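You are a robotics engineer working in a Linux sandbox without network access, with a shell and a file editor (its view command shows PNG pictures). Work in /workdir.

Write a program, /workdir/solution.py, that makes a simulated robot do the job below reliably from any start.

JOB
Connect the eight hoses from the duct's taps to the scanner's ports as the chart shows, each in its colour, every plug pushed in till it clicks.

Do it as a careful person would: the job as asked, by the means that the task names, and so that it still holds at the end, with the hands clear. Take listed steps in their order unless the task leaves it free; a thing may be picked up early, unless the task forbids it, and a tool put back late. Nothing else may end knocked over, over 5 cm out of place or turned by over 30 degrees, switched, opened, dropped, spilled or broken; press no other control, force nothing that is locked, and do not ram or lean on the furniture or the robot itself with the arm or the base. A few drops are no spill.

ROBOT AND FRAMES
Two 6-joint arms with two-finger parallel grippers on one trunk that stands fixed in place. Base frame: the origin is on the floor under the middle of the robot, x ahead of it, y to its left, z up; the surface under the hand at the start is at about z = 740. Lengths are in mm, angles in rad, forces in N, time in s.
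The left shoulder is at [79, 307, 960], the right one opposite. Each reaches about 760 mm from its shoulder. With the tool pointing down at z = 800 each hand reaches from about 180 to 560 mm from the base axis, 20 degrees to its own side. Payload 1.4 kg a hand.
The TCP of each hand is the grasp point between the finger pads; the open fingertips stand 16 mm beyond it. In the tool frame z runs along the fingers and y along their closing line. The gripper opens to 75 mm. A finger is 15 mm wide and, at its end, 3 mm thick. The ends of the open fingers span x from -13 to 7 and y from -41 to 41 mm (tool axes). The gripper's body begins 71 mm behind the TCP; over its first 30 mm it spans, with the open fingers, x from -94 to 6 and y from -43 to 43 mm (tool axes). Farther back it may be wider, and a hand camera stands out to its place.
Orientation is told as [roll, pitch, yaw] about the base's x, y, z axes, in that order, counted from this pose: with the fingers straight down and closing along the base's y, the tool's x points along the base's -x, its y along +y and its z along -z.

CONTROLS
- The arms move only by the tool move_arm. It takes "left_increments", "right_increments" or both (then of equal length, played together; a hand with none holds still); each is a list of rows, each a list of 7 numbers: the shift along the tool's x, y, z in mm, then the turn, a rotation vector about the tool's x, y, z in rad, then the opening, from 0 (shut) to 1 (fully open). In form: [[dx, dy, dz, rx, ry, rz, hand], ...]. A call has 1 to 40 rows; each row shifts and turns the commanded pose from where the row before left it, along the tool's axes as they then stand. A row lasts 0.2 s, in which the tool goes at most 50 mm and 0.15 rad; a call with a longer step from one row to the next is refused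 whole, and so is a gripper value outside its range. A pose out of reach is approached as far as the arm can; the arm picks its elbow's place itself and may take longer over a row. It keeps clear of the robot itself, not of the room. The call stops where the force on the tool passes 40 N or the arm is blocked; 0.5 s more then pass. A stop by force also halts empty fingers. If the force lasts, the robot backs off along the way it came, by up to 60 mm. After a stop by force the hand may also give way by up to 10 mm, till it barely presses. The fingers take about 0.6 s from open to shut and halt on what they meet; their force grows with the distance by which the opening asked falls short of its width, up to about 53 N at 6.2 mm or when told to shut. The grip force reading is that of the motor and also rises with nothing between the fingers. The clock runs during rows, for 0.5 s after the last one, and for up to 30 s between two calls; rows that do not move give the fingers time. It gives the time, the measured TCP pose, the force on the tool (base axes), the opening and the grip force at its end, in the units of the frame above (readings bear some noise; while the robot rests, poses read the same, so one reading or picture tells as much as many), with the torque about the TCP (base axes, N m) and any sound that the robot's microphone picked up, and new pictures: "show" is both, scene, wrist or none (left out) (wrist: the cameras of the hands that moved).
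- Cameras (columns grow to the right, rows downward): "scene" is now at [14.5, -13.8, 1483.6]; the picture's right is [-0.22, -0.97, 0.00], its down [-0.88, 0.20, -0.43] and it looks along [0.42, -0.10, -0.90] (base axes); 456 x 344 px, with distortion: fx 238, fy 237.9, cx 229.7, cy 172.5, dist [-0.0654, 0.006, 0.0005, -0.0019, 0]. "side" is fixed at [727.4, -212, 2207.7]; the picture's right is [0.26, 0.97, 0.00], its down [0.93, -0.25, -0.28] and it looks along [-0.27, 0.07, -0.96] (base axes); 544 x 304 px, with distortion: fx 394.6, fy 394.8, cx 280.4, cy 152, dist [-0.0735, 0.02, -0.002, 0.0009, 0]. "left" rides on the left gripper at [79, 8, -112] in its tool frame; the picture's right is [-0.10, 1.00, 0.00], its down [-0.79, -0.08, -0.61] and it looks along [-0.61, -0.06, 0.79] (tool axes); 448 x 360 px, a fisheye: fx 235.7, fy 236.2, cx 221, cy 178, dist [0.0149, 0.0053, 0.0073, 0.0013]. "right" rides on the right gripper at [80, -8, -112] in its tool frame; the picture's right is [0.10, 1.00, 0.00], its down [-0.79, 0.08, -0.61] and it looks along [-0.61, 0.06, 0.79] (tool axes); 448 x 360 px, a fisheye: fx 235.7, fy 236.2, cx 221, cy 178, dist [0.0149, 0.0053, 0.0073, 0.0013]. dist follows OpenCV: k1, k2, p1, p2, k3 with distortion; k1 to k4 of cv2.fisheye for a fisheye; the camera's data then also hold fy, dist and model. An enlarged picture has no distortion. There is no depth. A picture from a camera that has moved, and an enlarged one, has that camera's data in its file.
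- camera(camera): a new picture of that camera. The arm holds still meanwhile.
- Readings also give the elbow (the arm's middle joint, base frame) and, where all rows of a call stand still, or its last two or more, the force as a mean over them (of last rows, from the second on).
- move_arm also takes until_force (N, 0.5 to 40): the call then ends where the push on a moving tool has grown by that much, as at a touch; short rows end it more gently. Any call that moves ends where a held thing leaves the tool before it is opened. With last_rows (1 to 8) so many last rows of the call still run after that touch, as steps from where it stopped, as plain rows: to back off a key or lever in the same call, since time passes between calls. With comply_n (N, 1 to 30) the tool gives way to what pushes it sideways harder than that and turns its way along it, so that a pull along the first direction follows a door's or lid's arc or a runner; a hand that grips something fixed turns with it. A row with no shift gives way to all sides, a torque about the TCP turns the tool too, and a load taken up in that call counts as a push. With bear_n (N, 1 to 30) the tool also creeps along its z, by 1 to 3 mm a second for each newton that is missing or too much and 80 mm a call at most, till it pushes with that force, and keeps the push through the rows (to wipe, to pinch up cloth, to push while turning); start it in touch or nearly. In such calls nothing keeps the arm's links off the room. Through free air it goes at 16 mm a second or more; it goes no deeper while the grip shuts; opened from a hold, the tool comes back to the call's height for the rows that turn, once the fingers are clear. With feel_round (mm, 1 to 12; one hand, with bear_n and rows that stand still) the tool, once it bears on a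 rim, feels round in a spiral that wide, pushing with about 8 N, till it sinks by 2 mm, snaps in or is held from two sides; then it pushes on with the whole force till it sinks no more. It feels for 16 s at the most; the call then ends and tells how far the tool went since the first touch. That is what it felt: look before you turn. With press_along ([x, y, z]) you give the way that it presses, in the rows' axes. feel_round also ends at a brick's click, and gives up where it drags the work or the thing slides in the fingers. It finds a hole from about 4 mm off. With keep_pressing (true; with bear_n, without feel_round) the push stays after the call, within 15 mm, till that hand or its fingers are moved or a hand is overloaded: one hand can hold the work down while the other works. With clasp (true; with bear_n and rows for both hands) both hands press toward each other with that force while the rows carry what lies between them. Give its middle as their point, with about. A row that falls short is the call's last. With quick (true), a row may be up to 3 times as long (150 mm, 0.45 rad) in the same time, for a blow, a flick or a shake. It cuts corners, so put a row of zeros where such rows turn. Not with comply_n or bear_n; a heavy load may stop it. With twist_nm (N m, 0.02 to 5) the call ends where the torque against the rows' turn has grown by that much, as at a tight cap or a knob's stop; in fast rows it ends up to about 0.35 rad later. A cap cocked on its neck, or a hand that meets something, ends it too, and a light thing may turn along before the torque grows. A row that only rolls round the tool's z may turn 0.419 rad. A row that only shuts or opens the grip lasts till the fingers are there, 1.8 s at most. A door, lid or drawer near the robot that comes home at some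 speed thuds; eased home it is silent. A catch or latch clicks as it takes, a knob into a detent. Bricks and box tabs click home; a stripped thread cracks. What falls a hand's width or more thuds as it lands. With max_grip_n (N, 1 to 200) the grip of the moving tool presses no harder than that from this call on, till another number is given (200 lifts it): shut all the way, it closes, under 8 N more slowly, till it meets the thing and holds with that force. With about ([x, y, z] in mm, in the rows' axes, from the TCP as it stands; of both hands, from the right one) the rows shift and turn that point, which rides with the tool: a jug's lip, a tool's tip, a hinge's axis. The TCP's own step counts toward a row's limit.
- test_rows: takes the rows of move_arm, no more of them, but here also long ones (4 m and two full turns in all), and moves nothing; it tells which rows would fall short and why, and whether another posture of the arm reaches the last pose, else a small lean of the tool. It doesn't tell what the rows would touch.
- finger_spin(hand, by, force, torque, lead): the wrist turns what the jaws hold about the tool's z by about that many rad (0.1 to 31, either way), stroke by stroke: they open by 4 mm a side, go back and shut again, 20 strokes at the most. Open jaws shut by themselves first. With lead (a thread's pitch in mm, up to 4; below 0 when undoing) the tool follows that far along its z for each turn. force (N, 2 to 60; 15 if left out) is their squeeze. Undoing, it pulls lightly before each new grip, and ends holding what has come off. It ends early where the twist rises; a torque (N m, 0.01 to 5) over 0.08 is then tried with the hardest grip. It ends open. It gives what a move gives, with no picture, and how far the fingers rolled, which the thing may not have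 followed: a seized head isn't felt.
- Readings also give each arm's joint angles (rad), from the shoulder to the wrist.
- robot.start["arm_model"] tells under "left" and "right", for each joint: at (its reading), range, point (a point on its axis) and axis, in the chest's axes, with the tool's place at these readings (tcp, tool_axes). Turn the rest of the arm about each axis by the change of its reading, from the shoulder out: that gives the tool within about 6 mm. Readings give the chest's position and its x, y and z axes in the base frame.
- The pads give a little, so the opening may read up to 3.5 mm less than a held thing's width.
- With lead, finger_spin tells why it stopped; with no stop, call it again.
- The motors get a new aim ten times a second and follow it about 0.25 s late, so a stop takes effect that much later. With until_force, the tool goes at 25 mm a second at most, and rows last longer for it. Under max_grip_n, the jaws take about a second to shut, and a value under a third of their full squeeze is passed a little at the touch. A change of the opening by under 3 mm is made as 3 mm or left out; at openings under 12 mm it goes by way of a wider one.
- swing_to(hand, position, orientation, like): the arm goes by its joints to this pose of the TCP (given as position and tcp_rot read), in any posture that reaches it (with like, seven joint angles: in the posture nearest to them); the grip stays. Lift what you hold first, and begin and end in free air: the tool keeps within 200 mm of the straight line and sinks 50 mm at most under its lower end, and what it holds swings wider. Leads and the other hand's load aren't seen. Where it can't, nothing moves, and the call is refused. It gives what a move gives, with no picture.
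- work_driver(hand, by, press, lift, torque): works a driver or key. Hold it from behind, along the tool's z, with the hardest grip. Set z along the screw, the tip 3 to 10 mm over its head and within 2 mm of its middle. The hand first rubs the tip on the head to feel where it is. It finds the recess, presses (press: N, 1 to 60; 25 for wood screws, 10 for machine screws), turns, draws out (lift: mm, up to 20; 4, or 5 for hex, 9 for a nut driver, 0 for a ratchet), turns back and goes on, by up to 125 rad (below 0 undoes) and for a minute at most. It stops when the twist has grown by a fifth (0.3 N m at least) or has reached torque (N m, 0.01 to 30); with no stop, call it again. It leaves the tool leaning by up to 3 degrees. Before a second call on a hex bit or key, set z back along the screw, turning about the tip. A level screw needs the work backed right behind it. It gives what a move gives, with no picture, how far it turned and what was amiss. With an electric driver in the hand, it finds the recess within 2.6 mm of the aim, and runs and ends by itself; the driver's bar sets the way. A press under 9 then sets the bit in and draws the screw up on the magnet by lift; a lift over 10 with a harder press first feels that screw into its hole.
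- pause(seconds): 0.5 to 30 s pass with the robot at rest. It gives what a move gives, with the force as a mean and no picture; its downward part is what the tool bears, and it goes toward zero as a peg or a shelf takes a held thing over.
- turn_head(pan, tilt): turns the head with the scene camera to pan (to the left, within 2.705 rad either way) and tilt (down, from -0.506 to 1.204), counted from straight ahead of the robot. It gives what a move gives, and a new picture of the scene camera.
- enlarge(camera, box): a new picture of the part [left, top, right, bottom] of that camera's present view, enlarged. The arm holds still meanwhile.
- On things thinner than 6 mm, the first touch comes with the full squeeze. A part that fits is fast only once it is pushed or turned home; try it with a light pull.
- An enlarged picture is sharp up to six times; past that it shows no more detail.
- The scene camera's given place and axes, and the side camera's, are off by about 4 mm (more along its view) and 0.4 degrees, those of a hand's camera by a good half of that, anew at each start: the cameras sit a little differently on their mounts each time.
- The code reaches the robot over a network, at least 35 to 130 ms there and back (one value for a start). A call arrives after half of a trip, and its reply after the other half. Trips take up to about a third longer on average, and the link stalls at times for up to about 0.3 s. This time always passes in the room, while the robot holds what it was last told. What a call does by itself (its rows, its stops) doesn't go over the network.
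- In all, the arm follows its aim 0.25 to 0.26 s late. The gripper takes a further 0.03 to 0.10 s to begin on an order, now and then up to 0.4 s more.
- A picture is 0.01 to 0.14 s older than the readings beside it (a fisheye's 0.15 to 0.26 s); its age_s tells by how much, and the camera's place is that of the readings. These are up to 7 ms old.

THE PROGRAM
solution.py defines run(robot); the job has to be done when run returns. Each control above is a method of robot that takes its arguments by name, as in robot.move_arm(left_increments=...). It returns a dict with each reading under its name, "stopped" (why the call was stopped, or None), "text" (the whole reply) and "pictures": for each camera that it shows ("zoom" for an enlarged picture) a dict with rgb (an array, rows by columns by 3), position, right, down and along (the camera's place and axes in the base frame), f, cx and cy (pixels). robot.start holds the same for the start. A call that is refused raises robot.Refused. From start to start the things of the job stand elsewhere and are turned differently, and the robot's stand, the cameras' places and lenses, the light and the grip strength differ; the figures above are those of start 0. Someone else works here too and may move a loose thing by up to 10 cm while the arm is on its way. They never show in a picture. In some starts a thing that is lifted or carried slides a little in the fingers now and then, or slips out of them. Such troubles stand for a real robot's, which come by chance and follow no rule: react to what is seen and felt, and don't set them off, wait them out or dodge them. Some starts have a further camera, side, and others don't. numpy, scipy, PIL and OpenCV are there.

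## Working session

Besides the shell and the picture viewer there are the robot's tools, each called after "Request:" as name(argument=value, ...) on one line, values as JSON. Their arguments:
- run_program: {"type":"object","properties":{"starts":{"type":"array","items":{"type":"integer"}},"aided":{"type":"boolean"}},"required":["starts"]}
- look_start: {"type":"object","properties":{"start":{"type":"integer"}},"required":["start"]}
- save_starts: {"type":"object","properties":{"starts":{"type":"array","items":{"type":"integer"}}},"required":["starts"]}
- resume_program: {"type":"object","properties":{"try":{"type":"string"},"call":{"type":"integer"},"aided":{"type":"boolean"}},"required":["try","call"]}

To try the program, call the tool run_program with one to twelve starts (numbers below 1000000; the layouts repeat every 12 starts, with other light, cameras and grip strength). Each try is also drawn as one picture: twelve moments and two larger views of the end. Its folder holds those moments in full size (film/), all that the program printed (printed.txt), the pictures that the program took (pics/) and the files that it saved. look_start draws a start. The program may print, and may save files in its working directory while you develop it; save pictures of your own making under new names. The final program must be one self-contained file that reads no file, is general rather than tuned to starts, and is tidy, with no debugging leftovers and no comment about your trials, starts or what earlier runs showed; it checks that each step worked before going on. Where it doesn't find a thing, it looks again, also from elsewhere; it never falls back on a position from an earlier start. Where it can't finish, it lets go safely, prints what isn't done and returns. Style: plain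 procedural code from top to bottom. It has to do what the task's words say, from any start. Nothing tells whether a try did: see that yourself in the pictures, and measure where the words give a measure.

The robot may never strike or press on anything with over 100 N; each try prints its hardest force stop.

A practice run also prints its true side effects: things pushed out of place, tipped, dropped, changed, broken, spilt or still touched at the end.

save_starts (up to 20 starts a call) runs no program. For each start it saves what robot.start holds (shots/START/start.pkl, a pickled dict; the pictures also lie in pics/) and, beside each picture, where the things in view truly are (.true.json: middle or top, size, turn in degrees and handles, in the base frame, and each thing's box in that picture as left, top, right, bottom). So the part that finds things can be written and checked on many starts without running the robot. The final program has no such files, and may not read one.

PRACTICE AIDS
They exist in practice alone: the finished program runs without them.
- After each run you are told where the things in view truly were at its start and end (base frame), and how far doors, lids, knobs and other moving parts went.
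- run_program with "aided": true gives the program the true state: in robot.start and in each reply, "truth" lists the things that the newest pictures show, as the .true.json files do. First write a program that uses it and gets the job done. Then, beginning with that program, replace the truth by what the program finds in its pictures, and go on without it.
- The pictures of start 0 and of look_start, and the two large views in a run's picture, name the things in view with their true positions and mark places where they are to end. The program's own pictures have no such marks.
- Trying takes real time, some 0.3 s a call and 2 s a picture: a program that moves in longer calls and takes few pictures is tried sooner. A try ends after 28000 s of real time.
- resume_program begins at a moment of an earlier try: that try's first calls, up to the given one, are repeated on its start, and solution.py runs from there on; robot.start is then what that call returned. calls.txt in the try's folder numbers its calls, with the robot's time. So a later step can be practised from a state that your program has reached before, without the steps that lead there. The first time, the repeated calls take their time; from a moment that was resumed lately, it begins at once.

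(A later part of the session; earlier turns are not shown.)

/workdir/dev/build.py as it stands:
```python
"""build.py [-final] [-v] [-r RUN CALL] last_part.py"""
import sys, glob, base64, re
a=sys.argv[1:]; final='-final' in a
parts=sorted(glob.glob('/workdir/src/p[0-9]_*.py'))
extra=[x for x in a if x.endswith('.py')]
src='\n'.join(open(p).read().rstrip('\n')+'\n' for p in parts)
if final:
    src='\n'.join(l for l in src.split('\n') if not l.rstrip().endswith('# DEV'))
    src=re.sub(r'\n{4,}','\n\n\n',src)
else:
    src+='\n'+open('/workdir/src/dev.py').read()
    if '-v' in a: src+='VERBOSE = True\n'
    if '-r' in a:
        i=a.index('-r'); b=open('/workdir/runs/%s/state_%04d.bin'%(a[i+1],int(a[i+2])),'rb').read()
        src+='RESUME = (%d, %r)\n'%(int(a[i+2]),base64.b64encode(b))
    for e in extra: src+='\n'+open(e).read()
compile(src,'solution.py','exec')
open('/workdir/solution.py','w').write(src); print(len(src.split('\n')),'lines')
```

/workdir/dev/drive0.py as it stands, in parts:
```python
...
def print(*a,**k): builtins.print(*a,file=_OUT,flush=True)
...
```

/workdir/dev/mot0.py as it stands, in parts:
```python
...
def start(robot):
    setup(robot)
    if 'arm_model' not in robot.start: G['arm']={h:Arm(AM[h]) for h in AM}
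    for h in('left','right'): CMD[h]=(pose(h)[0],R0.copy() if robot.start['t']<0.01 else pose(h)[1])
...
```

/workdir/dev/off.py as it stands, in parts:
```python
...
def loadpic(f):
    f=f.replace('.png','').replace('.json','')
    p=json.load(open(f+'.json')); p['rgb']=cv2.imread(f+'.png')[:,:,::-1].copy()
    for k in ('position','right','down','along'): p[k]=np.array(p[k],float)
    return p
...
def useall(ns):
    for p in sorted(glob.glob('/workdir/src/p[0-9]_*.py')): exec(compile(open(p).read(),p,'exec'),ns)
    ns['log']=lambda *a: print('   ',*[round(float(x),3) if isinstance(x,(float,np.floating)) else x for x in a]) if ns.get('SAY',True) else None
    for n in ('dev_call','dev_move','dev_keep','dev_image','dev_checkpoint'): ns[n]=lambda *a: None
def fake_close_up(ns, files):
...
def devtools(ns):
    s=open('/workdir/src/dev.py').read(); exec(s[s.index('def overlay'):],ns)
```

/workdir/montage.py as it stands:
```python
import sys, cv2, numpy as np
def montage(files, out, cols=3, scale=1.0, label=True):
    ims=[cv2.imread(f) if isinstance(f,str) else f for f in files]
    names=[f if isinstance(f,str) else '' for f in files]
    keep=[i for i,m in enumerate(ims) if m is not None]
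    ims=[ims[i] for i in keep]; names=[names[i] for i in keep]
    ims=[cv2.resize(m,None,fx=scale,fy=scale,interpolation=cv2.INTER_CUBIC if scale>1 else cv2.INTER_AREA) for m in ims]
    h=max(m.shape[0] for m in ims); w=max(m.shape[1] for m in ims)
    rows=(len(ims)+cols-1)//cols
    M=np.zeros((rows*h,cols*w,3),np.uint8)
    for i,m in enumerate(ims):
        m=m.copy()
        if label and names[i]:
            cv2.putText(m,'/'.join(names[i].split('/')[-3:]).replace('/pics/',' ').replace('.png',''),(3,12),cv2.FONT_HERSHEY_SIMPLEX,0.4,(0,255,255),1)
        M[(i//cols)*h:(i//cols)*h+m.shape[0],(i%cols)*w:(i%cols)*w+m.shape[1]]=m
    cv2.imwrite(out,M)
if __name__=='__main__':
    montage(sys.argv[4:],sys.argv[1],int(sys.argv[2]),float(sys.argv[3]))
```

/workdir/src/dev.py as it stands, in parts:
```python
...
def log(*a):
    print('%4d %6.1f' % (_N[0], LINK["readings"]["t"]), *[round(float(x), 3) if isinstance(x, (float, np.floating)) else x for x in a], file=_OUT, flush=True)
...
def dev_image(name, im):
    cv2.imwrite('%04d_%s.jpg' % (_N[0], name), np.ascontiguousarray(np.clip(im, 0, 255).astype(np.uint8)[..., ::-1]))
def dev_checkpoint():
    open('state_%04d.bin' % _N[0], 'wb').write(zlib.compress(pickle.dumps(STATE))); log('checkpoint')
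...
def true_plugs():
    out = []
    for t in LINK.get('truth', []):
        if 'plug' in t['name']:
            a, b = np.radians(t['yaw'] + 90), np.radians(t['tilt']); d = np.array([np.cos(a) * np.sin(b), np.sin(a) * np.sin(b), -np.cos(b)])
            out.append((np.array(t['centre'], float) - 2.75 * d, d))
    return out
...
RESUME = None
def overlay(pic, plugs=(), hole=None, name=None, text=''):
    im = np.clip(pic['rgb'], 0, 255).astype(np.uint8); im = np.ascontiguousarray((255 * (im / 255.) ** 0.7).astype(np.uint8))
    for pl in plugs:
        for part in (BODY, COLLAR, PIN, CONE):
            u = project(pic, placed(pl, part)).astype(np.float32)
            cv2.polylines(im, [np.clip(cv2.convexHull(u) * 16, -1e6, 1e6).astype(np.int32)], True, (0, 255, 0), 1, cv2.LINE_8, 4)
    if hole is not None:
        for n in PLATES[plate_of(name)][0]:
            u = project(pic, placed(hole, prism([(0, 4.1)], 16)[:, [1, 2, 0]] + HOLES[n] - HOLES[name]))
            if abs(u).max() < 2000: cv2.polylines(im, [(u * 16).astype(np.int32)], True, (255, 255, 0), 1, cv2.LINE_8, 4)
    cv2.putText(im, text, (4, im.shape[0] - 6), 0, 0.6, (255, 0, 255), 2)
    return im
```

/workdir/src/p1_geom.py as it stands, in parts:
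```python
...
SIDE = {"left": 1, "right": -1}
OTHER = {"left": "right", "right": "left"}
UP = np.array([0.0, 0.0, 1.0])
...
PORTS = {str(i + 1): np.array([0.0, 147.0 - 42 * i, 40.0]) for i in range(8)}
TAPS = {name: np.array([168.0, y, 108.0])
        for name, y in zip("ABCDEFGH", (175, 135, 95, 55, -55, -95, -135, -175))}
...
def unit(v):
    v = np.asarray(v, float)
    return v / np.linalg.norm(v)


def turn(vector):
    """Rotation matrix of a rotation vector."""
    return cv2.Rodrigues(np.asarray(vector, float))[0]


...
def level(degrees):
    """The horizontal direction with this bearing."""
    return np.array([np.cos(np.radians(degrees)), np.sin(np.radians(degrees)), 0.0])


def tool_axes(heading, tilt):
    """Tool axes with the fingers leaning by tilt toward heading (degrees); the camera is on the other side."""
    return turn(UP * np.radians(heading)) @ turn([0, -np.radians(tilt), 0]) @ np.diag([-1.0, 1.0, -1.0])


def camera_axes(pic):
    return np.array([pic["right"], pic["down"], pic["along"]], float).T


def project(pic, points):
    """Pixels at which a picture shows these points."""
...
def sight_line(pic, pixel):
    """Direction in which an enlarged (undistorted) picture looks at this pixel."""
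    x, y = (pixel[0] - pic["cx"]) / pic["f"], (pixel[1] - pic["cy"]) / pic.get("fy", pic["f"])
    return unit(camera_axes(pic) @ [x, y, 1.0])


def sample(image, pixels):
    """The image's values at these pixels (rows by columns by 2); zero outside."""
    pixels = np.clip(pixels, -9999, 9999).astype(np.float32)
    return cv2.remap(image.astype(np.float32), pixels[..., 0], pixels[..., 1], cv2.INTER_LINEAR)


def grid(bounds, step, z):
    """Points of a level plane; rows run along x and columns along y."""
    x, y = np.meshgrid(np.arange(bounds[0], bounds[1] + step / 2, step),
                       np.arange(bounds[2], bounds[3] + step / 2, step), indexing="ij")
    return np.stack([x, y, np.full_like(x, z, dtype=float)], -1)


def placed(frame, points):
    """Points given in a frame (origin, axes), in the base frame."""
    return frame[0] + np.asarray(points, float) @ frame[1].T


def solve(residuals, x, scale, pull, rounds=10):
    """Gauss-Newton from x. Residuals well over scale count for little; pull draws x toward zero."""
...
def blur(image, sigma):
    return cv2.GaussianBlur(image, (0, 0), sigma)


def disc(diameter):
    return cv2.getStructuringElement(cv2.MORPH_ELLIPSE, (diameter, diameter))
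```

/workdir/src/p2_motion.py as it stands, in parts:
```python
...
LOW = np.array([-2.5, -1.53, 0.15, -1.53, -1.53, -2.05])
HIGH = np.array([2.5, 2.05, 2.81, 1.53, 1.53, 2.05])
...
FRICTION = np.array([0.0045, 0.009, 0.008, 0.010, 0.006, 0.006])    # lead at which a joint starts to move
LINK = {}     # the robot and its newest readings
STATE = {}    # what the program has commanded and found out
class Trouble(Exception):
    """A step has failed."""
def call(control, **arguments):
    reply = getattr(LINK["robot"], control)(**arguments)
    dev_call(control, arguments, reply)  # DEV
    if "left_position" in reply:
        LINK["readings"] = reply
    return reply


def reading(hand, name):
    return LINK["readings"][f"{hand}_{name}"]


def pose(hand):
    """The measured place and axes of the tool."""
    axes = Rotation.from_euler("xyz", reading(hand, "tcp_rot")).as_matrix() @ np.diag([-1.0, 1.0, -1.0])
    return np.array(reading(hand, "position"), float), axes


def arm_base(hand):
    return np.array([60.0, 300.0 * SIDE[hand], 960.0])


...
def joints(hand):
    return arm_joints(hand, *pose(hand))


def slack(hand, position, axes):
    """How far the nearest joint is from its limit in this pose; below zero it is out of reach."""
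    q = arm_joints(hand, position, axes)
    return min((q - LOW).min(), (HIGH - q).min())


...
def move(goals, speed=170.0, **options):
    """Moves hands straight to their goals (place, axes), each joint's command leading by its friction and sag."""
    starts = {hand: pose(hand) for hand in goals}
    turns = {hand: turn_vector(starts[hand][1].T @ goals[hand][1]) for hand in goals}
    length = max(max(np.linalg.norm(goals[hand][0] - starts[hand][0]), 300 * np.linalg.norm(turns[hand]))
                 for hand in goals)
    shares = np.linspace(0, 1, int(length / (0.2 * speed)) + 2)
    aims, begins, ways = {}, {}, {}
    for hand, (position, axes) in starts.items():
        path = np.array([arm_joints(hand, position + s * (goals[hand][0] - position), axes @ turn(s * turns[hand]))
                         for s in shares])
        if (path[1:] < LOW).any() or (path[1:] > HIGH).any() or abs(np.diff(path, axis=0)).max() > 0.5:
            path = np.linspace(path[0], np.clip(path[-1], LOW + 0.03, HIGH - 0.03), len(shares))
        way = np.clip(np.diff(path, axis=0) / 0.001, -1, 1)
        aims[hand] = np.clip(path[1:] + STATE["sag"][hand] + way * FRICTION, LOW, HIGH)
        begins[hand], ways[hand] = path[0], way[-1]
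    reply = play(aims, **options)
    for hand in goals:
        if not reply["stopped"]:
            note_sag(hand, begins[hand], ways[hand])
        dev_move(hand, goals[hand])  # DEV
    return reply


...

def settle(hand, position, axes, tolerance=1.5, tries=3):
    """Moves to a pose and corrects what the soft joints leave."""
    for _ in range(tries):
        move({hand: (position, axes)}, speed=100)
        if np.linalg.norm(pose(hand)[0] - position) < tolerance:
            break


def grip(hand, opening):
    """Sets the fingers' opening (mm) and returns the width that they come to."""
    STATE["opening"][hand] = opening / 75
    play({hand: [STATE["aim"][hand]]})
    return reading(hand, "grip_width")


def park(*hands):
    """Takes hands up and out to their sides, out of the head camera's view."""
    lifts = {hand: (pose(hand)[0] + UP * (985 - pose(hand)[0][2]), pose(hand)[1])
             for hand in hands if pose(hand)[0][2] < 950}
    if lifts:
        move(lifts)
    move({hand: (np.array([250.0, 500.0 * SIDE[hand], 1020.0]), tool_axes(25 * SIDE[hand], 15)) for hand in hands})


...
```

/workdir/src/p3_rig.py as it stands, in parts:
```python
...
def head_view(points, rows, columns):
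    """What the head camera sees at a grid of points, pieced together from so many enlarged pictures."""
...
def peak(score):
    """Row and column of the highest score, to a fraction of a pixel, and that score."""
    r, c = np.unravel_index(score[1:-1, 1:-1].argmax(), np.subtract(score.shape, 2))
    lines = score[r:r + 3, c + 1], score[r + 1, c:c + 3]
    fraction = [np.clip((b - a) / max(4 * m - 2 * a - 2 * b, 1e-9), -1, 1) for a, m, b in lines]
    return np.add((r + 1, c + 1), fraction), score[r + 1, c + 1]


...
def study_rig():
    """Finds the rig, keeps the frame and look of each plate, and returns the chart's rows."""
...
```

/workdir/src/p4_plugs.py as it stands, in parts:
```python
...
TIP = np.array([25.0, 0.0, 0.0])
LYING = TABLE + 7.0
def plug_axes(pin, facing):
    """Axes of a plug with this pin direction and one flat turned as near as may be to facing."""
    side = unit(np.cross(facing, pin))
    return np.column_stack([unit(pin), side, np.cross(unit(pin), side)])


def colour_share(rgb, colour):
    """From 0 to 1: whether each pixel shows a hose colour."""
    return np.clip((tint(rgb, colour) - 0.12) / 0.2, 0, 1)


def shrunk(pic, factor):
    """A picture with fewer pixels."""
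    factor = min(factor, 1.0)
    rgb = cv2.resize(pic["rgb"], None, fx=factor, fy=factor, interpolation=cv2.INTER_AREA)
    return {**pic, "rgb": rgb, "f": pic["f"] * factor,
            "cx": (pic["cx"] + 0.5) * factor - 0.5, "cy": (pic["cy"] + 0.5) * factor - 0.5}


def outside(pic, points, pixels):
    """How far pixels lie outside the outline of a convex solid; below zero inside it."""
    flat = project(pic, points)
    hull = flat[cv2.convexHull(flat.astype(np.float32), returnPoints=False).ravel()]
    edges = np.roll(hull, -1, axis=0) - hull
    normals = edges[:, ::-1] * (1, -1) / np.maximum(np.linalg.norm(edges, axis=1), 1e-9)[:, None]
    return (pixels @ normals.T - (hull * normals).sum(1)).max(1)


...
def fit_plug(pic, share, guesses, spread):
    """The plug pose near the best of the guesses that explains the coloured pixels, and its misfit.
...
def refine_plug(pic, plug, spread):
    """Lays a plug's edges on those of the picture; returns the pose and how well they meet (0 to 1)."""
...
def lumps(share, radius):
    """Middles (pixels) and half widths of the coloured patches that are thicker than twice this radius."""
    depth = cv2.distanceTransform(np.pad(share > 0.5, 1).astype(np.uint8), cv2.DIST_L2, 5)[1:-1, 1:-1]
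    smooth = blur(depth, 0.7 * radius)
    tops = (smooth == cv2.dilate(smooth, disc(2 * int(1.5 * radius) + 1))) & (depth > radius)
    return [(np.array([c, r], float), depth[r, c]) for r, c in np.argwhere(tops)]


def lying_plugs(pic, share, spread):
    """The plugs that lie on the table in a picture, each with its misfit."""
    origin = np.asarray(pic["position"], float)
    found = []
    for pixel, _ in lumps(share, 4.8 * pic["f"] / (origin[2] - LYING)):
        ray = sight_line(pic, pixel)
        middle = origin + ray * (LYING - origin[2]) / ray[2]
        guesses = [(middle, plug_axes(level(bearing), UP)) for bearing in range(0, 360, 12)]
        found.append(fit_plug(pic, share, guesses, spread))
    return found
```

```bash
cd /workdir; cat > dev/o8.py <<'EOF'
import sys,time; sys.path.insert(0,'/workdir/dev')
from off import *
useall(globals())
FINGERTIP=np.array([0.0,39.0,16.0])
def fingertips(pic, tool, fingertip):
    """Pixels of the two open fingertips, dark against the table; None where they don't stand out."""
    tips = []
    for side in (-1, 1):
        window = placed(tool, fingertip * (1, side, 1) + grid((-12, 12, -12, 12), 0.2, 0)[..., :2] @ [[-0.82, 0, -0.57], [0, 1, 0]])
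        bright = np.clip(sample(pic["rgb"].max(axis=2), project(pic, window)), 0, 255).astype(np.uint8)
        dark = cv2.morphologyEx(cv2.threshold(bright, 0, 1, cv2.THRESH_OTSU | cv2.THRESH_BINARY_INV)[1], cv2.MORPH_OPEN, disc(5))
        labels = cv2.connectedComponents(dark)[1]
        cells = np.argwhere(labels == np.bincount(labels[-1], dark[-1]).argmax())
        end = cells[cells[:, 0] <= cells[:, 0].min() + 6]
        W.append(np.hstack([bright]))
        if end[0, 0] < 5 or len(end) > 150:
            tips.append(None); continue
        tips.append(project(pic, window[end[:, 0], end[:, 1]].mean(0)))
    return tips
W=[]; res=[]
for s in range(24,36):
    d='/workdir/runs/013_start%d/pics/'%s; fs=sorted(glob.glob(d+'*_zoom.json'))[9:]
    for i,h in enumerate(('left','right')):
        nominal=np.array([79.,8,-112]) if h=='left' else np.array([80.,-8,-112]); c0=loadpic(d+'000_'+h)
        txt=open('/workdir/runs/013_start%d/calls.txt'%s).read()
        st=pickle.load(open('/workdir/shots/0/start.pkl','rb')); LINK['readings']=st; p,R=pose(h); c=st['pictures'][h]; place,mount=R.T@(c['position']-p),R.T@camera_axes(c)
        pic=loadpic(fs[i]); R=camera_axes(pic)@mount.T; p=pic['position']-R@place
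        t=fingertips(pic,(p,R),FINGERTIP)
        if any(x is None for x in t): print(s,h,'none'); continue
        rays=[R.T@sight_line(pic,u) for u in t]
        A=sum(np.eye(3)-np.outer(r,r) for r in rays); b=sum((np.eye(3)-np.outer(r,r))@(FINGERTIP*(1,sd,1)) for r,sd in zip(rays,(-1,1)))
        off=np.linalg.solve(A,b)-place; res.append(off); print(s,h,place,off,np.array([.82,0,.57])@off,np.array([-.57,0,.82])@off)
print(np.mean(res,0),np.std(res,0))
cv2.imwrite('/workdir/tmp/m.png',np.vstack([np.hstack(W[12*k:12*k+12]) for k in range(4)]))
EOF
python3 dev/o8.py | cut -c1-75
```

```text
24 left [  79.66    7.79 -112.69] [-7.88 -0.13  3.62] -4.400497277247374 7.
24 right none
25 left [  79.66    7.79 -112.69] [-5.95  0.38 -3.21] -6.7076102969551625 0
25 right none
26 left [  79.66    7.79 -112.69] [-6.86 -1.    1.3 ] -4.884146226688551 4.
26 right none
27 left none
27 right [  80.54   -8.16 -111.73] [  5.06  -8.69 -21.11] -7.87930797091858
28 left [  79.66    7.79 -112.69] [-4.3  -0.46  0.23] -3.3933269074842265 2
28 right [  80.54   -8.16 -111.73] [-10.46  -0.98   4.18] -6.19452454233070
29 left [  79.66    7.79 -112.69] [-7.21 -0.35  2.12] -4.703971315262918 5.
29 right none
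30 left [  79.66    7.79 -112.69] [-4.37  0.59  1.37] -2.798561852280296 3.
30 right [  80.54   -8.16 -111.73] [-4.18 -1.14 -0.03] -3.4443986647559495 
31 left none
31 right [  80.54   -8.16 -111.73] [-6.5   1.23  2.43] -3.9399757187305995 
32 left none
32 right [  80.54   -8.16 -111.73] [-3.38  2.5  -1.81] -3.802538997876449 0
33 left [  79.66    7.79 -112.69] [-3.77 -0.52  2.46] -1.6915391833612505 4
33 right [  80.54   -8.16 -111.73] [-6.67  1.76  3.69] -3.367211088322577 6
34 left [  79.66    7.79 -112.69] [-4.35  0.64  0.01] -3.559456497533173 2.
34 right none
35 left [  79.66    7.79 -112.69] [-4.97  4.09 -0.92] -4.600651692821065 2.
35 right [  80.54   -8.16 -111.73] [-4.81  2.78 -3.27] -5.809456941999981 0
[-5.04  0.04 -0.56] [3.16 2.69 5.75]
```

View /workdir/tmp/m.png

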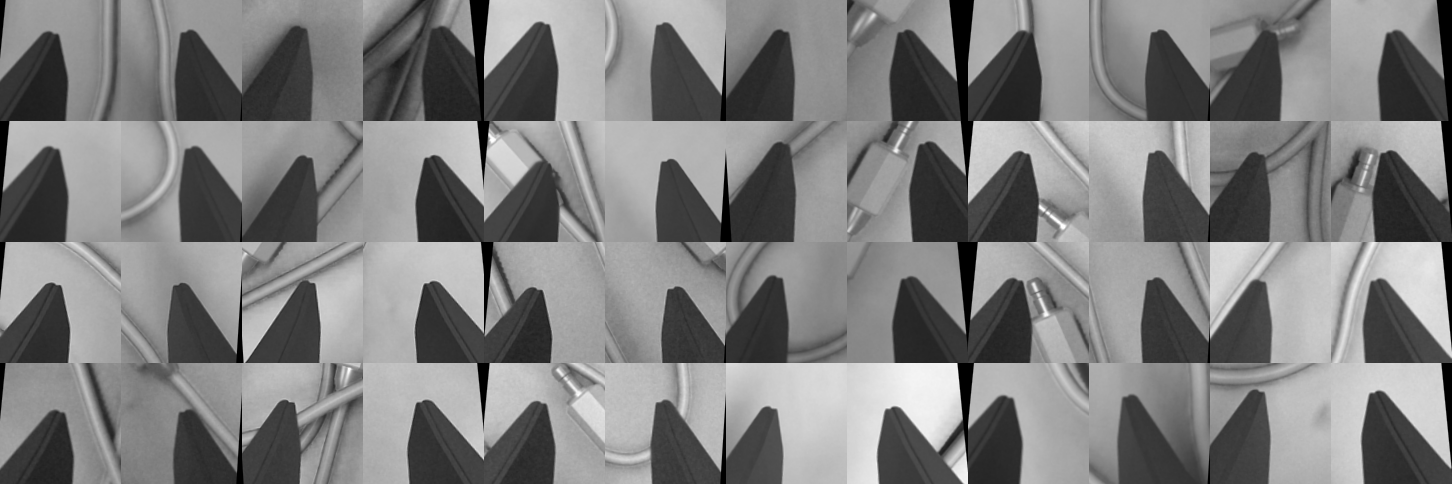

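Request:
save_starts(starts=[24,25,26,27,28,29,30,31,32,33,34,35])

```text
shots/24: start.pkl, pics/000_scene.true.json, pics/000_right.true.json, pics/000_left.true.json, pics/000_side.true.json
shots/25: start.pkl, pics/000_scene.true.json, pics/000_right.true.json, pics/000_left.true.json, pics/000_side.true.json
shots/26: start.pkl, pics/000_scene.true.json, pics/000_right.true.json, pics/000_left.true.json, pics/000_side.true.json
shots/27: start.pkl, pics/000_scene.true.json, pics/000_right.true.json, pics/000_left.true.json, pics/000_side.true.json
shots/28: start.pkl, pics/000_scene.true.json, pics/000_right.true.json, pics/000_left.true.json, pics/000_side.true.json
shots/29: start.pkl, pics/000_scene.true.json, pics/000_right.true.json, pics/000_left.true.json, pics/000_side.true.json
shots/30: start.pkl, pics/000_scene.true.json, pics/000_right.true.json, pics/000_left.true.json, pics/000_side.true.json
shots/31: start.pkl, pics/000_scene.true.json, pics/000_right.true.json, pics/000_left.true.json, pics/000_side.true.json
shots/32: start.pkl, pics/000_scene.true.json, pics/000_right.true.json, pics/000_left.true.json, pics/000_side.true.json
shots/33: start.pkl, pics/000_scene.true.json, pics/000_right.true.json, pics/000_left.true.json, pics/000_side.true.json
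shots/34: start.pkl, pics/000_scene.true.json, pics/000_right.true.json, pics/000_left.true.json, pics/000_side.true.json
shots/35: start.pkl, pics/000_scene.true.json, pics/000_right.true.json, pics/000_left.true.json, pics/000_side.true.json
```

```bash
cd /workdir; python3 - <<'EOF'
s=open('/workdir/dev/o8.py').read()
a=s.index('FINGERTIP='); b=s.index('W=[]')
s=s[:a]+'''FINGERTIP=np.array([5.0,40.0,16.0])
def fingertips(pic, tool, fingertip):
    wedge = np.ones((70, 70), np.float32)
    cv2.fillPoly(wedge, [np.array([[45, 15], [53, 17], [62, 57], [61, 70], [3, 70], [39, 18]])], 0)
    tips = []
    for side in (-1, 1):
        window = placed(tool, (fingertip + grid((-11, 19, -17, 13), 0.2, 0)[..., :2] @ [[-0.82, 0, -0.57], [0, -1, 0]]) * (1, side, 1))
        bright = sample(pic["rgb"].max(axis=2), project(pic, window))
        dark = np.percentile(bright[bright > 0], 12)
        cell, score = peak(cv2.matchTemplate(np.clip(bright, dark, 1.5 * dark + 20), blur(wedge, 1.5), cv2.TM_CCOEFF_NORMED))
        print('%.2f'%score,end=' ')
        tips.append(project(pic, sample(window, (cell[::-1] + (45, 15))[None, None])[0, 0]))
    return tips
'''+s[b:]
s=s.replace("shots/0/start.pkl'","shots/%d/start.pkl'%s").replace("print(s,h,place,off,np.array([.82,0,.57])@off,np.array([-.57,0,.82])@off)","print(s,h,place,off)")
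s=s[:s.index('cv2.imwrite')]
open('/workdir/dev/o8.py','w').write(s)
EOF
python3 dev/o8.py | cut -c1-75
```

```text
0.91 0.98 24 left [  79.19    7.73 -112.42] [-1.13  0.09  0.55]
0.97 0.53 24 right [  79.59   -7.01 -111.59] [-1.6  -1.44  0.67]
0.91 0.97 25 left [  79.67    8.01 -112.73] [ 0.05  0.29 -5.36]
0.97 0.91 25 right [  79.74   -6.86 -111.51] [ 1.54 -0.51 -4.36]
0.89 0.98 26 left [  79.72    7.75 -112.37] [-1.1  -0.81 -1.08]
0.96 0.87 26 right [  80.33   -7.37 -112.  ] [ 0.96 -0.52 -3.67]
0.86 0.98 27 left [  79.52    7.84 -112.51] [-2.03 -0.42  0.47]
0.97 0.91 27 right [  78.68   -7.64 -111.51] [ 2.71 -0.98 -2.65]
0.89 0.98 28 left [  79.61    7.93 -112.86] [ 2.14 -0.25 -2.15]
0.98 0.65 28 right [  79.83   -8.62 -111.62] [-3.42 -0.07  1.17]
0.90 0.98 29 left [  79.32    7.79 -112.35] [-0.58 -0.05 -0.83]
0.97 0.93 29 right [  80.08   -7.54 -111.51] [-0.26  1.73 -1.68]
0.92 0.97 30 left [  79.53    7.79 -112.5 ] [ 2.02  0.7  -1.87]
0.96 0.92 30 right [  78.74   -8.68 -111.63] [ 3.77 -0.61 -3.37]
0.86 0.98 31 left [  79.7     7.68 -112.68] [ 0.13 -0.05  2.81]
0.98 0.93 31 right [  78.95   -7.28 -111.6 ] [ 0.72  0.4  -0.14]
0.79 0.98 32 left [  79.9     7.74 -112.44] [-0.15  0.52  0.69]
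0.98 0.96 32 right [  78.83   -7.5  -111.65] [ 4.01  1.97 -4.1 ]
0.94 0.97 33 left [  79.6     8.01 -112.66] [ 2.64 -0.4  -0.26]
0.93 0.92 33 right [  78.94   -8.59 -111.82] [0.86 1.83 0.36]
0.90 0.97 34 left [  79.76    7.44 -112.73] [ 1.97  0.79 -2.74]
0.96 0.95 34 right [  78.39   -7.73 -111.76] [ 5.1   2.62 -2.72]
0.63 0.95 35 left [  79.7     7.82 -112.53] [ 2.05  4.23 -4.36]
0.97 0.95 35 right [  78.71   -7.32 -111.64] [ 2.41  1.89 -5.54]
[ 0.95  0.46 -1.67] [2.01 1.29 2.21]
```

```bash
cd /workdir; python3 - <<'EOF'
s=open('/workdir/src/p2_motion.py').read()
s=s.replace('''    starts = {hand: pose(hand) for hand in goals}
''','''    if min(slack(hand, *goal) for hand, goal in goals.items()) < 0:
        raise Trouble("a place is out of reach")
    starts = {hand: pose(hand) for hand in goals}
''')
s=s.replace('np.clip(path[-1], LOW + 0.03, HIGH - 0.03)','path[-1]')
s=s.replace('''        aims[hand] = np.clip(path[1:] + STATE["sag"][hand] + way * FRICTION, LOW, HIGH)
''','''        aims[hand] = list(np.clip(path[1:] + STATE["sag"][hand] + way * FRICTION, LOW, HIGH))
        aims[hand] += aims[hand][-1:] * 2
''')
a=s.index('def settle('); b=s.index('def grip(')
s=s[:a]+s[b:]
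a=s.index('def park(')
s=s[:a]+'''def arm_bearing(hand, position):
    """The bearing (degrees) of a place from the arm's base."""
    away = position - arm_base(hand)
    return np.degrees(np.arctan2(away[1], away[0]))


def in_line(hand, position, tilt, roll=0.0):
    """A pose in which the tool leans away from the arm's base by tilt and is rolled clockwise by roll (degrees)."""
    position = np.array(position, float)
    return position, tool_axes(arm_bearing(hand, position), tilt) @ turn(UP * np.radians(roll))


def rise(hand, height):
    """The pose straight above the present one, as near to this height as the arm reaches."""
    position, axes = pose(hand)
    lifts = [lift for lift in np.arange(height - position[2], 0, -10) if slack(hand, position + UP * lift, axes) > 0.05]
    return position + UP * max(lifts, default=0.0), axes


def park(*hands):
    """Takes hands up and out to their sides, out of the head camera's view."""
    lifts = {hand: rise(hand, 990) for hand in hands if pose(hand)[0][2] < 960}
    if lifts:
        move(lifts)
    move({hand: (np.array([250.0, 500.0 * SIDE[hand], 1020.0]), tool_axes(25 * SIDE[hand], 15)) for hand in hands})


# ---------------------------------------------------------------- taking pictures

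def turn_head(pan, tilt):
    STATE["head"] = call("turn_head", pan=float(pan), tilt=float(tilt))["pictures"]["scene"]
    return balanced("scene", STATE["head"])


def balanced(camera, pic):
    """A picture without its camera's colour cast and mounting error."""
    shift = pose(camera)[1] @ STATE["mount error"][camera] if camera in SIDE else 0.0
    return {**pic, "rgb": pic["rgb"] * STATE["gains"][camera], "position": np.array(pic["position"], float) + shift}


def hand_camera(hand):
    """The hand camera's data where the hand now is, without a picture."""
    position, axes = pose(hand)
    lens, place, mount = STATE["mount"][hand]
    right, down, along = (axes @ mount).T
    return {**lens, "position": position + axes @ (place + STATE["mount error"][hand]),
            "right": right, "down": down, "along": along}


def close_up(camera, points, margin=0.0):
    """An enlarged picture that holds these points with a margin (mm) round them."""
    view = STATE["head"] if camera == "scene" else hand_camera(camera)
    full = np.array(view["rgb"].shape[1::-1], float)
    shape = full / full[0] if camera == "scene" else np.ones(2)
    points = np.reshape(points, (-1, 1, 3)) + margin * np.r_[camera_axes(view).T[:2], -camera_axes(view).T[:2]]
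    pixels = np.clip(project(view, points.reshape(-1, 3)), 0, full)
    size = shape * min(max(full[0] / 6, *(np.ptp(pixels, axis=0) / shape)), (full / shape).min())
    corner = np.clip((pixels.min(0) + pixels.max(0) - size) / 2, 0, full - size)
    reply = call("enlarge", camera=camera, box=[int(v) for v in (*corner, *(corner + size))])
    return balanced(camera, reply["pictures"]["zoom"])


def note_cast(camera, pic):
    """Takes the light parts of a picture, which are mostly table, for grey."""
    pixels = pic["rgb"].reshape(-1, 3).astype(np.float32)
    light = pixels[(pixels.sum(1) >= np.percentile(pixels.sum(1), 50)) & (pixels.max(1) < 250)]
    grey = np.median(light / light.mean(1, keepdims=True), axis=0) if len(light) > 100 else np.ones(3)
    STATE["gains"][camera] = STATE["gains"][camera] / np.clip(grey, 0.8, 1.2).astype(np.float32)


def calibrate(hand):
    """Finds where a hand's camera truly sits from its view of the open fingertips against the table."""
    tool, tip = pose(hand), np.array([5.0, 39.5, 16.0])
    pic = close_up(hand, placed(tool, [tip, tip * (1, -1, 1)]), 19)
    note_cast(hand, pic)
    wedge = np.ones((70, 70), np.float32)
    cv2.fillPoly(wedge, [np.array([[45, 15], [53, 17], [62, 57], [61, 70], [3, 70], [39, 18]])], 0)
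    window = tip + grid((-15, 15, -15, 15), 0.2, 0)[..., :2] @ [[-0.82, 0, -0.57], [0, -1, 0]] + (-4, 2, -3)
    across, sums = [], []
    for side in ((1, 1, 1), (1, -1, 1)):
        bright = sample(pic["rgb"].max(axis=2), project(pic, placed(tool, window * side)))
        dark = np.percentile(bright[bright > 0], 12)
        cell, score = peak(cv2.matchTemplate(np.clip(bright, dark, 1.5 * dark + 20), blur(wedge, 1.5),
                                             cv2.TM_CCOEFF_NORMED))
        if score < 0.6:
            return False
        seen = placed(tool, sample(window, (cell[::-1] + (45, 15))[None, None])[0, 0] * side)
        ray = tool[1].T @ unit(seen - pic["position"])
        across.append(np.eye(3) - np.outer(ray, ray))
        sums.append(across[-1] @ (tip * side))
    error = np.linalg.solve(sum(across), sum(sums)) - STATE["mount"][hand][1]
    log("mount", hand, error, STATE["gains"][hand])  # DEV
    if np.linalg.norm(error) < 10:
        STATE["mount error"][hand] = error
    return np.linalg.norm(error) < 10


def begin(robot):
    """Takes the robot over and calibrates its cameras."""
    LINK.update(robot=robot, readings=robot.start)
    STATE.update({"aim": {}, "sag": {}, "opening": {}, "mount": {}, "mount error": {}, "held": {},
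                  "gains": {camera: np.ones(3, np.float32) for camera in ("scene", *SIDE)},
                  "done": [], "failed at": []})
    note_cast("scene", robot.start["pictures"]["scene"])
    for hand in SIDE:
        position, axes = pose(hand)
        pic = robot.start["pictures"][hand]
        STATE["aim"][hand] = joints(hand)
        STATE["sag"][hand] = np.zeros(6)
        STATE["opening"][hand] = 1.0
        STATE["mount"][hand] = (pic, axes.T @ (pic["position"] - position), axes.T @ camera_axes(pic))
        STATE["mount error"][hand] = np.zeros(3)
    hands = list(SIDE)
    for x, y in ((340, 430), (300, 480), (380, 400)):
        if hands:
            move({hand: in_line(hand, (x, y * SIDE[hand], 950), 0) for hand in hands})
        hands = [hand for hand in hands if not calibrate(hand)]
'''
open('/workdir/src/p2_motion.py','w').write(s)

s=open('/workdir/src/p4_plugs.py').read()
a=s.index('def lying_plugs(')
s=s[:a]+'''def sharpened(pic, plug, depths=(-4, 0, 4), leans=(0,)):
    """The best edge fit from starts that are shifted along the view (mm) and leant toward it (degrees)."""
    view = unit(plug[0] - pic["position"])
    starts = [(plug[0] + view * depth + plug[1][:, 0] * shift,
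               turn(unit(np.cross(view, plug[1][:, 0])) * np.radians(lean)) @ plug[1] @ turn([np.radians(roll), 0, 0]))
              for depth, lean, shift, roll in itertools.product(depths, leans, (-0.7, 0.7), (-20, 0, 20))]
    spread = [2, 2, 5, 8, 6, 3]
    return refine_plug(pic, max((refine_plug(pic, start, spread) for start in starts), key=lambda fit: fit[1])[0], spread)


def lying_plugs(pic, share, spread):
    """The plugs that lie on the table in a picture, each with its misfit."""
    found = []
    for pixel, _ in lumps(share, 4.8 * pic["f"] / np.linalg.norm(
            (pic["position"][2] - LYING) / max(-pic["along"][2], 0.5))):
        ray = sight_line(pic, pixel)
        if ray[2] < -0.3:
            middle = pic["position"] + ray * (LYING - pic["position"][2]) / ray[2]
            guesses = [(middle, plug_axes(level(bearing), UP)) for bearing in range(0, 360, 12)]
            found.append(fit_plug(pic, share, guesses, spread))
    return [(plug, misfit) for plug, misfit in found if misfit < 0.27]


def hanging_plugs(pic, share, expected, reach):
    """The plugs that hang within reach (mm) of a place in a picture, each with its misfit."""
    found = []
    along = camera_axes(pic)[:, 2]
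    for pixel, half_width in lumps(share, 5.5 * pic["f"] / ((expected - pic["position"]) @ along + reach)):
        ray = sight_line(pic, pixel)
        middle = pic["position"] + ray / (ray @ along) * pic["f"] * 7.4 / half_width
        if np.linalg.norm(middle - expected) < reach + 25:
            across = unit(np.cross(ray, UP))
            guesses = [(middle, plug_axes(turn(np.radians(ray * swing + across * lean)) @ -UP, ray) @ turn([roll, 0, 0]))
                       for swing in range(-60, 61, 12) for lean in (-18, 0, 18) for roll in (0, np.pi / 6)]
            found.append(fit_plug(pic, share, guesses, [4, 4, 15, 15, 15, 15]))
    return [(plug, misfit) for plug, misfit in found if misfit < 0.27 and np.linalg.norm(plug[0] - expected) < reach]
'''
s=s.replace('''np.linalg.norm(
            (pic["position"][2] - LYING) / max(-pic["along"][2], 0.5))):''','''(pic["position"][2] - LYING) * max(-pic["along"][2], 0.5)):''')
open('/workdir/src/p4_plugs.py','w').write(s)
EOF
cat > src/p6_grips.py <<'EOF'

# ---------------------------------------------------------------- holding plugs

# In the tool's frame: the camera's line of sight to the fingertips, the way a held pin points, and where
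# the middle of a plug comes to sit when it is taken from the table or in the air.
SIGHT = unit([-79.0, 0.0, 112.0])
PIN_WAY = unit([np.sin(np.radians(53)), 0.0, np.cos(np.radians(53))])
TABLE_GRIP = np.array([-2.1, 0.0, 13.4])
AIR_GRIP = np.array([1.9, 0.0, 8.6])
HANDOVER_HEIGHT = 1000.0


def held_plug(hand):
    """The held plug's frame in the base frame."""
    tool, held = pose(hand), STATE["held"][hand]
    return placed(tool, held[0]), tool[1] @ held[1]


def note_held(hand, plug):
    position, axes = pose(hand)
    STATE["held"][hand] = axes.T @ (plug[0] - position), axes.T @ plug[1]


def holds(hand):
    """Whether a plug is still between the fingers."""
    if hand in STATE["held"] and not 11.0 < reading(hand, "grip_width") < 17.0:
        log("LOST", hand, reading(hand, "grip_width"))  # DEV
        del STATE["held"][hand]
    return hand in STATE["held"]


def carry(goals, speed=170.0):
    """Moves hands and checks that they get there with what they hold."""
    holding = [hand for hand in SIDE if holds(hand)]
    if move(goals, speed)["stopped"]:
        raise Trouble("an arm was held up")
    if not all([holds(hand) for hand in holding]):
        raise Trouble("a plug slipped out")


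def inspect(hand, colour, pic=None):
    """Measures how the plug sits in the fingers; with a picture given, the last measure is kept to if it fits."""
    plug, quality = held_plug(hand), 0.0
    if pic is not None:
        plug, quality = refine_plug(pic, plug, [1, 1, 1, 2, 1.5, 1.5])
        log("  track", hand, quality)  # DEV
    if quality < 0.55:
        pic = close_up(hand, placed(held_plug(hand), [TIP, -0.8 * TIP]), 8)
        small = shrunk(pic, 560 / pic["f"])
        plug = held_plug(hand)
        guesses = [(plug[0] + plug[1][:, 0] * shift, plug[1]) for shift in range(-9, 10, 3)]
        plug, misfit = fit_plug(small, colour_share(small["rgb"], colour), guesses, [4, 4, 0.1, 0.1, 0.1, 1])
        plug, quality = sharpened(pic, plug, (-7, -3.5, 0, 3.5, 7), (-12, 0, 12))
        dev_plug("held", hand, pic, plug, misfit, quality)  # DEV
        if misfit > 0.4:
            raise Trouble("the plug does not show between the fingers")
    note_held(hand, plug)


def grip_fault(hand):
    """How far the grip is from one that can push the plug home; up to 1 will do."""
    middle, axes = STATE["held"][hand]
    pin = axes[:, 0]
    lean = np.degrees(np.arctan2(pin[0], pin[2]))
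    past_tips = (middle - (5, 0, 16)) @ pin
    return max(abs(lean - 51) / 9, abs(pin[1]) / 0.15, abs(past_tips + 7.3) / 4.2, abs(middle @ SIGHT - 6) / 9.5)


def close_on(hand, colour, plug):
    """Shuts the fingers on a plug and checks the hold."""
    note_held(hand, (plug[0] - pose(hand)[1][:, 1] * ((plug[0] - pose(hand)[0]) @ pose(hand)[1][:, 1]), plug[1]))
    grip(hand, 0)
    if not holds(hand):
        raise Trouble("the fingers did not close on the plug")


def taking_pose(hand, plug):
    """The tool pose that takes a hanging plug from the hand's own side."""
    axes = plug_axes(plug[1][:, 0], level(-60 * SIDE[hand])) @ plug_axes(PIN_WAY, SIGHT).T
    return plug[0] - axes @ AIR_GRIP, axes


def showing_pose(hand, y):
    """The pose in which a hand lets the hose hang down beside it, on the side toward the other hand."""
    return in_line(hand, (430, y, HANDOVER_HEIGHT + 240), 60, 95 * SIDE[hand])


def hanging_place(hand, tool):
    """About where the free plug hangs under a hand in this pose."""
    hose = -tool[1] @ STATE["held"][hand][1][:, 0]
    return tool[0] + 80 * unit(hose * (1, 1, 0)) - 240 * UP


def find_hanging(hand, colour, expected, reach):
    pic = close_up(hand, expected, 0.75 * reach + 28)
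    small = shrunk(pic, 4 * np.linalg.norm(expected - pic["position"]) / pic["f"])
    found = hanging_plugs(small, colour_share(small["rgb"], colour), expected, reach)
    if not found:
        return None
    plug, misfit = min(found, key=lambda fit: fit[1] + np.linalg.norm(fit[0][0] - expected) / 2000)
    quality = 0  # DEV
    if reach < 30:
        plug, quality = sharpened(pic, plug, leans=(-8, 8))
    dev_plug("hanging", hand, pic, plug, misfit, quality)  # DEV
    return plug


def take_hanging(hand, colour):
    """Takes the plug that hangs under the other hand."""
    holder = OTHER[hand]
    tool = showing_pose(holder, 30 * SIDE[holder])
    expected = hanging_place(holder, tool)
    STATE["opening"][hand] = 1.0
    for shift in (20 * UP, -40 * UP, 70 * UP):
        position, axes = taking_pose(hand, (expected + shift, plug_axes(-UP, level(0))))
        carry({holder: tool, hand: (position - 110 * axes @ SIGHT, axes)})
        plug = find_hanging(hand, colour, expected, 120)
        if plug is not None:
            break
    for standoff in (55, 22, 0, 0, 0, 0):
        if plug is None:
            raise Trouble("the hanging plug is not in view")
        position, axes = taking_pose(hand, plug)
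        STATE["opening"][hand] = 40 / 75
        carry({hand: (position - standoff * axes @ SIGHT, axes)}, 100)
        plug = find_hanging(hand, colour, plug[0], 45 if standoff > 30 else 25)
        if plug is not None and not standoff:
            off = pose(hand)[1].T @ (plug[0] - pose(hand)[0]) - AIR_GRIP
            if abs(off @ PIN_WAY) < 2.3 and abs(off @ SIGHT) < 3.5 and abs(off[1]) < 6:
                break
    if plug is None:
        raise Trouble("the hanging plug is not in view")
    close_on(hand, colour, plug)
    inspect(hand, colour)
EOF
cat > src/p7_table.py <<'EOF'

# ---------------------------------------------------------------- hoses on the table

def box(x, y, z):
    return np.array(list(itertools.product(x, y, z)), float)


def arches():
    """Boxes, in the rig's frame, round the hoses that are already connected."""
    return [box((-12, 180), (min(TAPS[tap][1], PORTS[port][1]) - 12, max(TAPS[tap][1], PORTS[port][1]) + 12), (40, 195))
            for tap, port, _ in STATE["done"]]


SCANNER, DUCT = box((-48, 20), (-180, 180), (0, 42)), box((120, 200), (-238, 238), (0, 110))
CHART = box((265, 420), (-222, 222), (0, 350))


def hand_points(opening):
    """Points on the fingers, the gripper and its camera, in the tool's frame."""
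    fingers = [box(x, (-opening / 2 - thick, opening / 2 + thick), (z,))
               for x, thick, z in (((-11, 5), 3, 16), ((-16, 6), 7, -12), ((-30, 6), 17, -40))]
    return np.vstack([*fingers, box((-94, -45, 6), (-43, 0, 43), (-71, -101, -160)), box((65, 93), (-22, 22), (-126, -98))])


def is_free(hand, position, axes, opening, room=0.08):
    """Whether the hand reaches a pose and is clear there of the rig and of the robot's platform."""
    if slack(hand, position, axes) < room:
        return False
    points = placed((position, axes), hand_points(opening))
    if ((points[:, 0] < 181) & (abs(points[:, 1]) < 450) & (points[:, 2] < 900)).any():
        return False
    origin, rig_axes = STATE["frame"]["scanner"]
    local = (points - origin) @ rig_axes
    return not any(((local > solid.min(0) - 6) & (local < solid.max(0) + 6)).all(axis=1).any()
                   for solid in (SCANNER, DUCT, CHART, *arches()))


def survey(colour, side):
    """The head camera's view of the table on one side of the rig, as if from straight above, and its hose colour."""
    rig = STATE["frame"]["scanner"]
    bounds = (150, 770, *np.sort(np.round(rig[0][1] + side * np.array([110, 600]))))
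    eye = turn_head(np.arctan2(np.mean(bounds[2:]), 400), 0.95)["position"]
    pic = {"rgb": head_view(grid(bounds, 1, LYING), 2, 2), "position": eye, "right": (0, 1, 0), "down": (1, 0, 0),
           "along": (0, 0, -1), "f": eye[2] - LYING, "cx": eye[1] - bounds[2], "cy": eye[0] - bounds[0]}
    share = colour_share(pic["rgb"], colour)
    for solid in (box((132, 184), (-199, 199), (70, 110)), CHART, *arches()):
        cv2.fillConvexPoly(share, cv2.convexHull(project(pic, placed(rig, solid)).astype(np.int32)), 0)
    return pic, share


def plan_grasp(hand, plug, pic, share):
    """The cost and tool pose of the best way to take a lying plug; None if there is none."""
    bearing = np.degrees(np.arctan2(plug[1][1, 0], plug[1][0, 0]))
    lanes = placed(plug, np.vstack([grid((-12, 10, 11, 22), 1, -4), grid((-12, 10, -22, -11), 1, -4)]))
    crowding = float(sample(share, project(pic, lanes)).mean())
    plans = []
    for lean, skew in itertools.product((-36, -25, -12, 2, 16), (0, -7, 7, -14, 14)):
        axes = tool_axes(bearing + 180 + skew, lean)
        position = plug[0] - axes @ TABLE_GRIP
        if is_free(hand, position, axes, 32) and is_free(hand, position - 70 * axes @ SIGHT, axes, 32, 0.03):
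            plans.append((30 * crowding + (lean > -36) * (2.5 + lean / 40) + (skew / 14)**2, position, axes))
    return min(plans, key=lambda plan: plan[0], default=None)


def best_grasp(hand, pic, share, spread, expected=None):
    """The lying plug in a picture that is easiest to take, and the tool pose for it; None if there is none."""
    choices = []
    for plug, misfit in lying_plugs(pic, share, spread):
        plan = plan_grasp(hand, plug, pic, share)
        if plan is not None:
            failures = sum(np.linalg.norm(plug[0][:2] - place[:2]) < 25 for place in STATE["failed at"])
            detour = 0.0 if expected is None else np.linalg.norm(plug[0][:2] - expected[:2]) / 20
            choices.append((plan[0] + 8 * misfit + 2.5 * failures + detour, plug, plan[1:]))
    dev_choices(hand, pic, choices)  # DEV
    return min(choices, key=lambda choice: choice[0], default=None)


def pick_plug(hand, colour, plug, tool):
    """Takes a lying plug, looking at it again with the hand's camera on the way down."""
    STATE["failed at"].append(plug[0])
    STATE["opening"][hand] = 50 / 75
    above = tool[0] - 70 * tool[1] @ SIGHT
    carry({hand: (above + UP * 50, tool[1]) if slack(hand, above + UP * 50, tool[1]) > 0.03 else (above, tool[1])})
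    for standoff in (70, 20, 0, 0, 0):
        STATE["opening"][hand] = (50 if standoff > 30 else 32) / 75
        carry({hand: (tool[0] - standoff * tool[1] @ SIGHT, tool[1])}, 120)
        pic = close_up(hand, plug[0], 70 if standoff > 30 else 34)
        small = shrunk(pic, 3.5 * np.linalg.norm(plug[0] - pic["position"]) / pic["f"])
        choice = best_grasp(hand, small, colour_share(small["rgb"], colour), [4, 4, 5, 4, 4, 15], plug[0])
        if choice is None or (standoff < 30 and np.linalg.norm(choice[1][0][:2] - plug[0][:2]) > 16):
            raise Trouble("the plug is not where it was seen")
        plug = choice[1]
        if standoff < 30:
            plug, quality = sharpened(pic, plug)
            dev_plug("lying", hand, pic, plug, 0, quality)  # DEV
        tool = plug[0] - choice[2][1] @ TABLE_GRIP, choice[2][1]
        off = tool[0] - pose(hand)[0]
        if not standoff and abs(off @ plug[1][:, 0]) < 2.3 and abs(off @ tool[1][:, 1]) < 5 and off[2] > -2.0:
            break
    close_on(hand, colour, plug)
    carry({hand: rise(hand, pose(hand)[0][2] + 110)}, 100)
    inspect(hand, colour)
    STATE["failed at"].pop()


def hold_up(hand):
    """Lifts a hose clear of the table, beside the rig, with the hose swinging round in front of the hand."""
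    x, y, _ = pose(hand)[0]
    carry({hand: in_line(hand, (np.clip(x, 340, 440), y, 1060), 30)})
    carry({hand: showing_pose(hand, y)})


def pick_up(hand, colour):
    """Picks a hose of this colour up by one of its plugs."""
    park("left", "right")
    pic, share = survey(colour, SIDE[hand])
    choice = best_grasp(hand, pic, share, [3, 3, 0.01, 0.01, 0.01, 15])
    if choice is None:
        raise Trouble(f"no {colour} plug can be taken")
    pick_plug(hand, colour, choice[1], choice[2])
    hold_up(hand)
EOF
python3 - <<'EOF'
s=open('/workdir/src/dev.py').read()
s=s.replace('def overlay(','''def dev_plug(kind, hand, pic, plug, misfit, quality):
    p, R = pose(hand); a = R.T @ plug[1][:, 0]; m = R.T @ (plug[0] - p); z = plug[1].T @ R[:, 1]
    txt = 'pin %.1f y %.1f dep %.1f th %.1f side %.1f roll %.0f mis %.2f q %.2f' % (m @ PIN_WAY, m[1], m @ SIGHT, np.degrees(np.arctan2(a[0], a[2])), np.degrees(a[1]), (np.degrees(np.arctan2(z[2], z[1])) + 30) % 60 - 30, misfit, quality)
    log(kind, hand[0], plug[0].round(0), txt, 'w', reading(hand, 'grip_width')); dev_image(kind, overlay(pic, [plug], text='%d %s' % (_N[0], kind)))
def dev_choices(hand, pic, choices):
    choices = sorted(choices, key=lambda c: c[0])
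    if pic['rgb'].shape[0] > 460:
        log('choices', ' '.join('(%.0f %.0f: %.1f)' % (*c[1][0][:2], c[0]) for c in choices)); dev_image('table', overlay(pic, [c[1] for c in choices])[::-1, ::-1])
    elif not choices or pic['position'][2] > 935: dev_image('near', overlay(pic, [c[1] for c in choices])); log('near', [(c[1][0].round(0).tolist(), round(c[0], 1)) for c in choices])
def overlay(''')
open('/workdir/src/dev.py','w').write(s)
s=open('/workdir/dev/off.py').read()
s=s.replace("'dev_checkpoint')","'dev_checkpoint','dev_plug','dev_choices')")
open('/workdir/dev/off.py','w').write(s)
EOF
cat > dev/e11.py <<'EOF'
def run(robot):
    begin(robot); park('left','right'); log(study_rig())
    colour,hand=('red','left') if int(STATE['frame']['scanner'][0][0])%2 or 1 else ('blue','right')
    try:
        pick_up(hand,colour); dev_checkpoint()
        take_hanging(OTHER[hand],colour); dev_checkpoint()
        turn_head(0,0.8); log([(c.round(1),a) for c,a in true_plugs() if c[2]>800])
    except Trouble as e: log('TROUBLE',e)
EOF
python3 dev/build.py dev/e11.py
```

```text
1130 lines
```

Request:
run_program(starts=[0])

```text
start 0: the program ran to its end; ended at 52 s after 40 calls; force stops 0; side effects: red test hose a is still touched; red test hose b is still touched; picture: runs/016_start0/film.png
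truly, at the start (base frame, mm): red test hose middle [361.0, 207.0, 744.0]; red hose plug middle [313.0, 116.0, 747.0], turned 165.0 degrees; red hose plug middle [354.0, 104.0, 747.0], turned 164.0 degrees; red test hose middle [519.0, 147.0, 744.0]; red hose plug middle [442.0, 79.0, 747.0], turned 143.0 degrees; red hose plug middle [476.0, 54.0, 747.0], turned 143.0 degrees; red test hose middle [452.0, 288.0, 744.0]; red hose plug middle [477.0, 189.0, 747.0], turned -153.0 degrees; red hose plug middle [516.0, 208.0, 747.0], turned -153.0 degrees; red test hose middle [552.0, 238.0, 745.0]; red hose plug middle [591.0, 142.0, 747.0], turned -147.0 degrees; red hose plug middle [630.0, 171.0, 747.0], turned -143.0 degrees; blue test hose middle [347.0, -593.0, 744.0]; blue hose plug middle [300.0, -502.0, 747.0], turned 16.0 degrees; blue hose plug middle [340.0, -490.0, 747.0], turned 16.0 degrees; blue test hose middle [416.0, -480.0, 744.0]
truly, at the end (base frame, mm): red test hose middle [364.0, -25.0, 1128.0]; red hose plug middle [372.0, -74.0, 965.0], turned 124.0 degrees; red hose plug middle [434.0, 20.0, 1237.0], turned -38.0 degrees; red test hose middle [519.0, 147.0, 744.0]; red hose plug middle [442.0, 79.0, 747.0], turned 143.0 degrees; red hose plug middle [476.0, 54.0, 747.0], turned 143.0 degrees; red test hose middle [452.0, 288.0, 744.0]; red hose plug middle [477.0, 189.0, 747.0], turned -153.0 degrees; red hose plug middle [516.0, 208.0, 747.0], turned -153.0 degrees; red test hose middle [552.0, 238.0, 745.0]; red hose plug middle [591.0, 142.0, 747.0], turned -147.0 degrees; red hose plug middle [630.0, 171.0, 747.0], turned -143.0 degrees; blue test hose middle [347.0, -593.0, 744.0]; blue hose plug middle [300.0, -502.0, 747.0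], turned 16.0 degrees; blue hose plug middle [340.0, -490.0, 747.0], turned 16.0 degrees; blue test hose middle [416.0, -480.0, 744.0]
```

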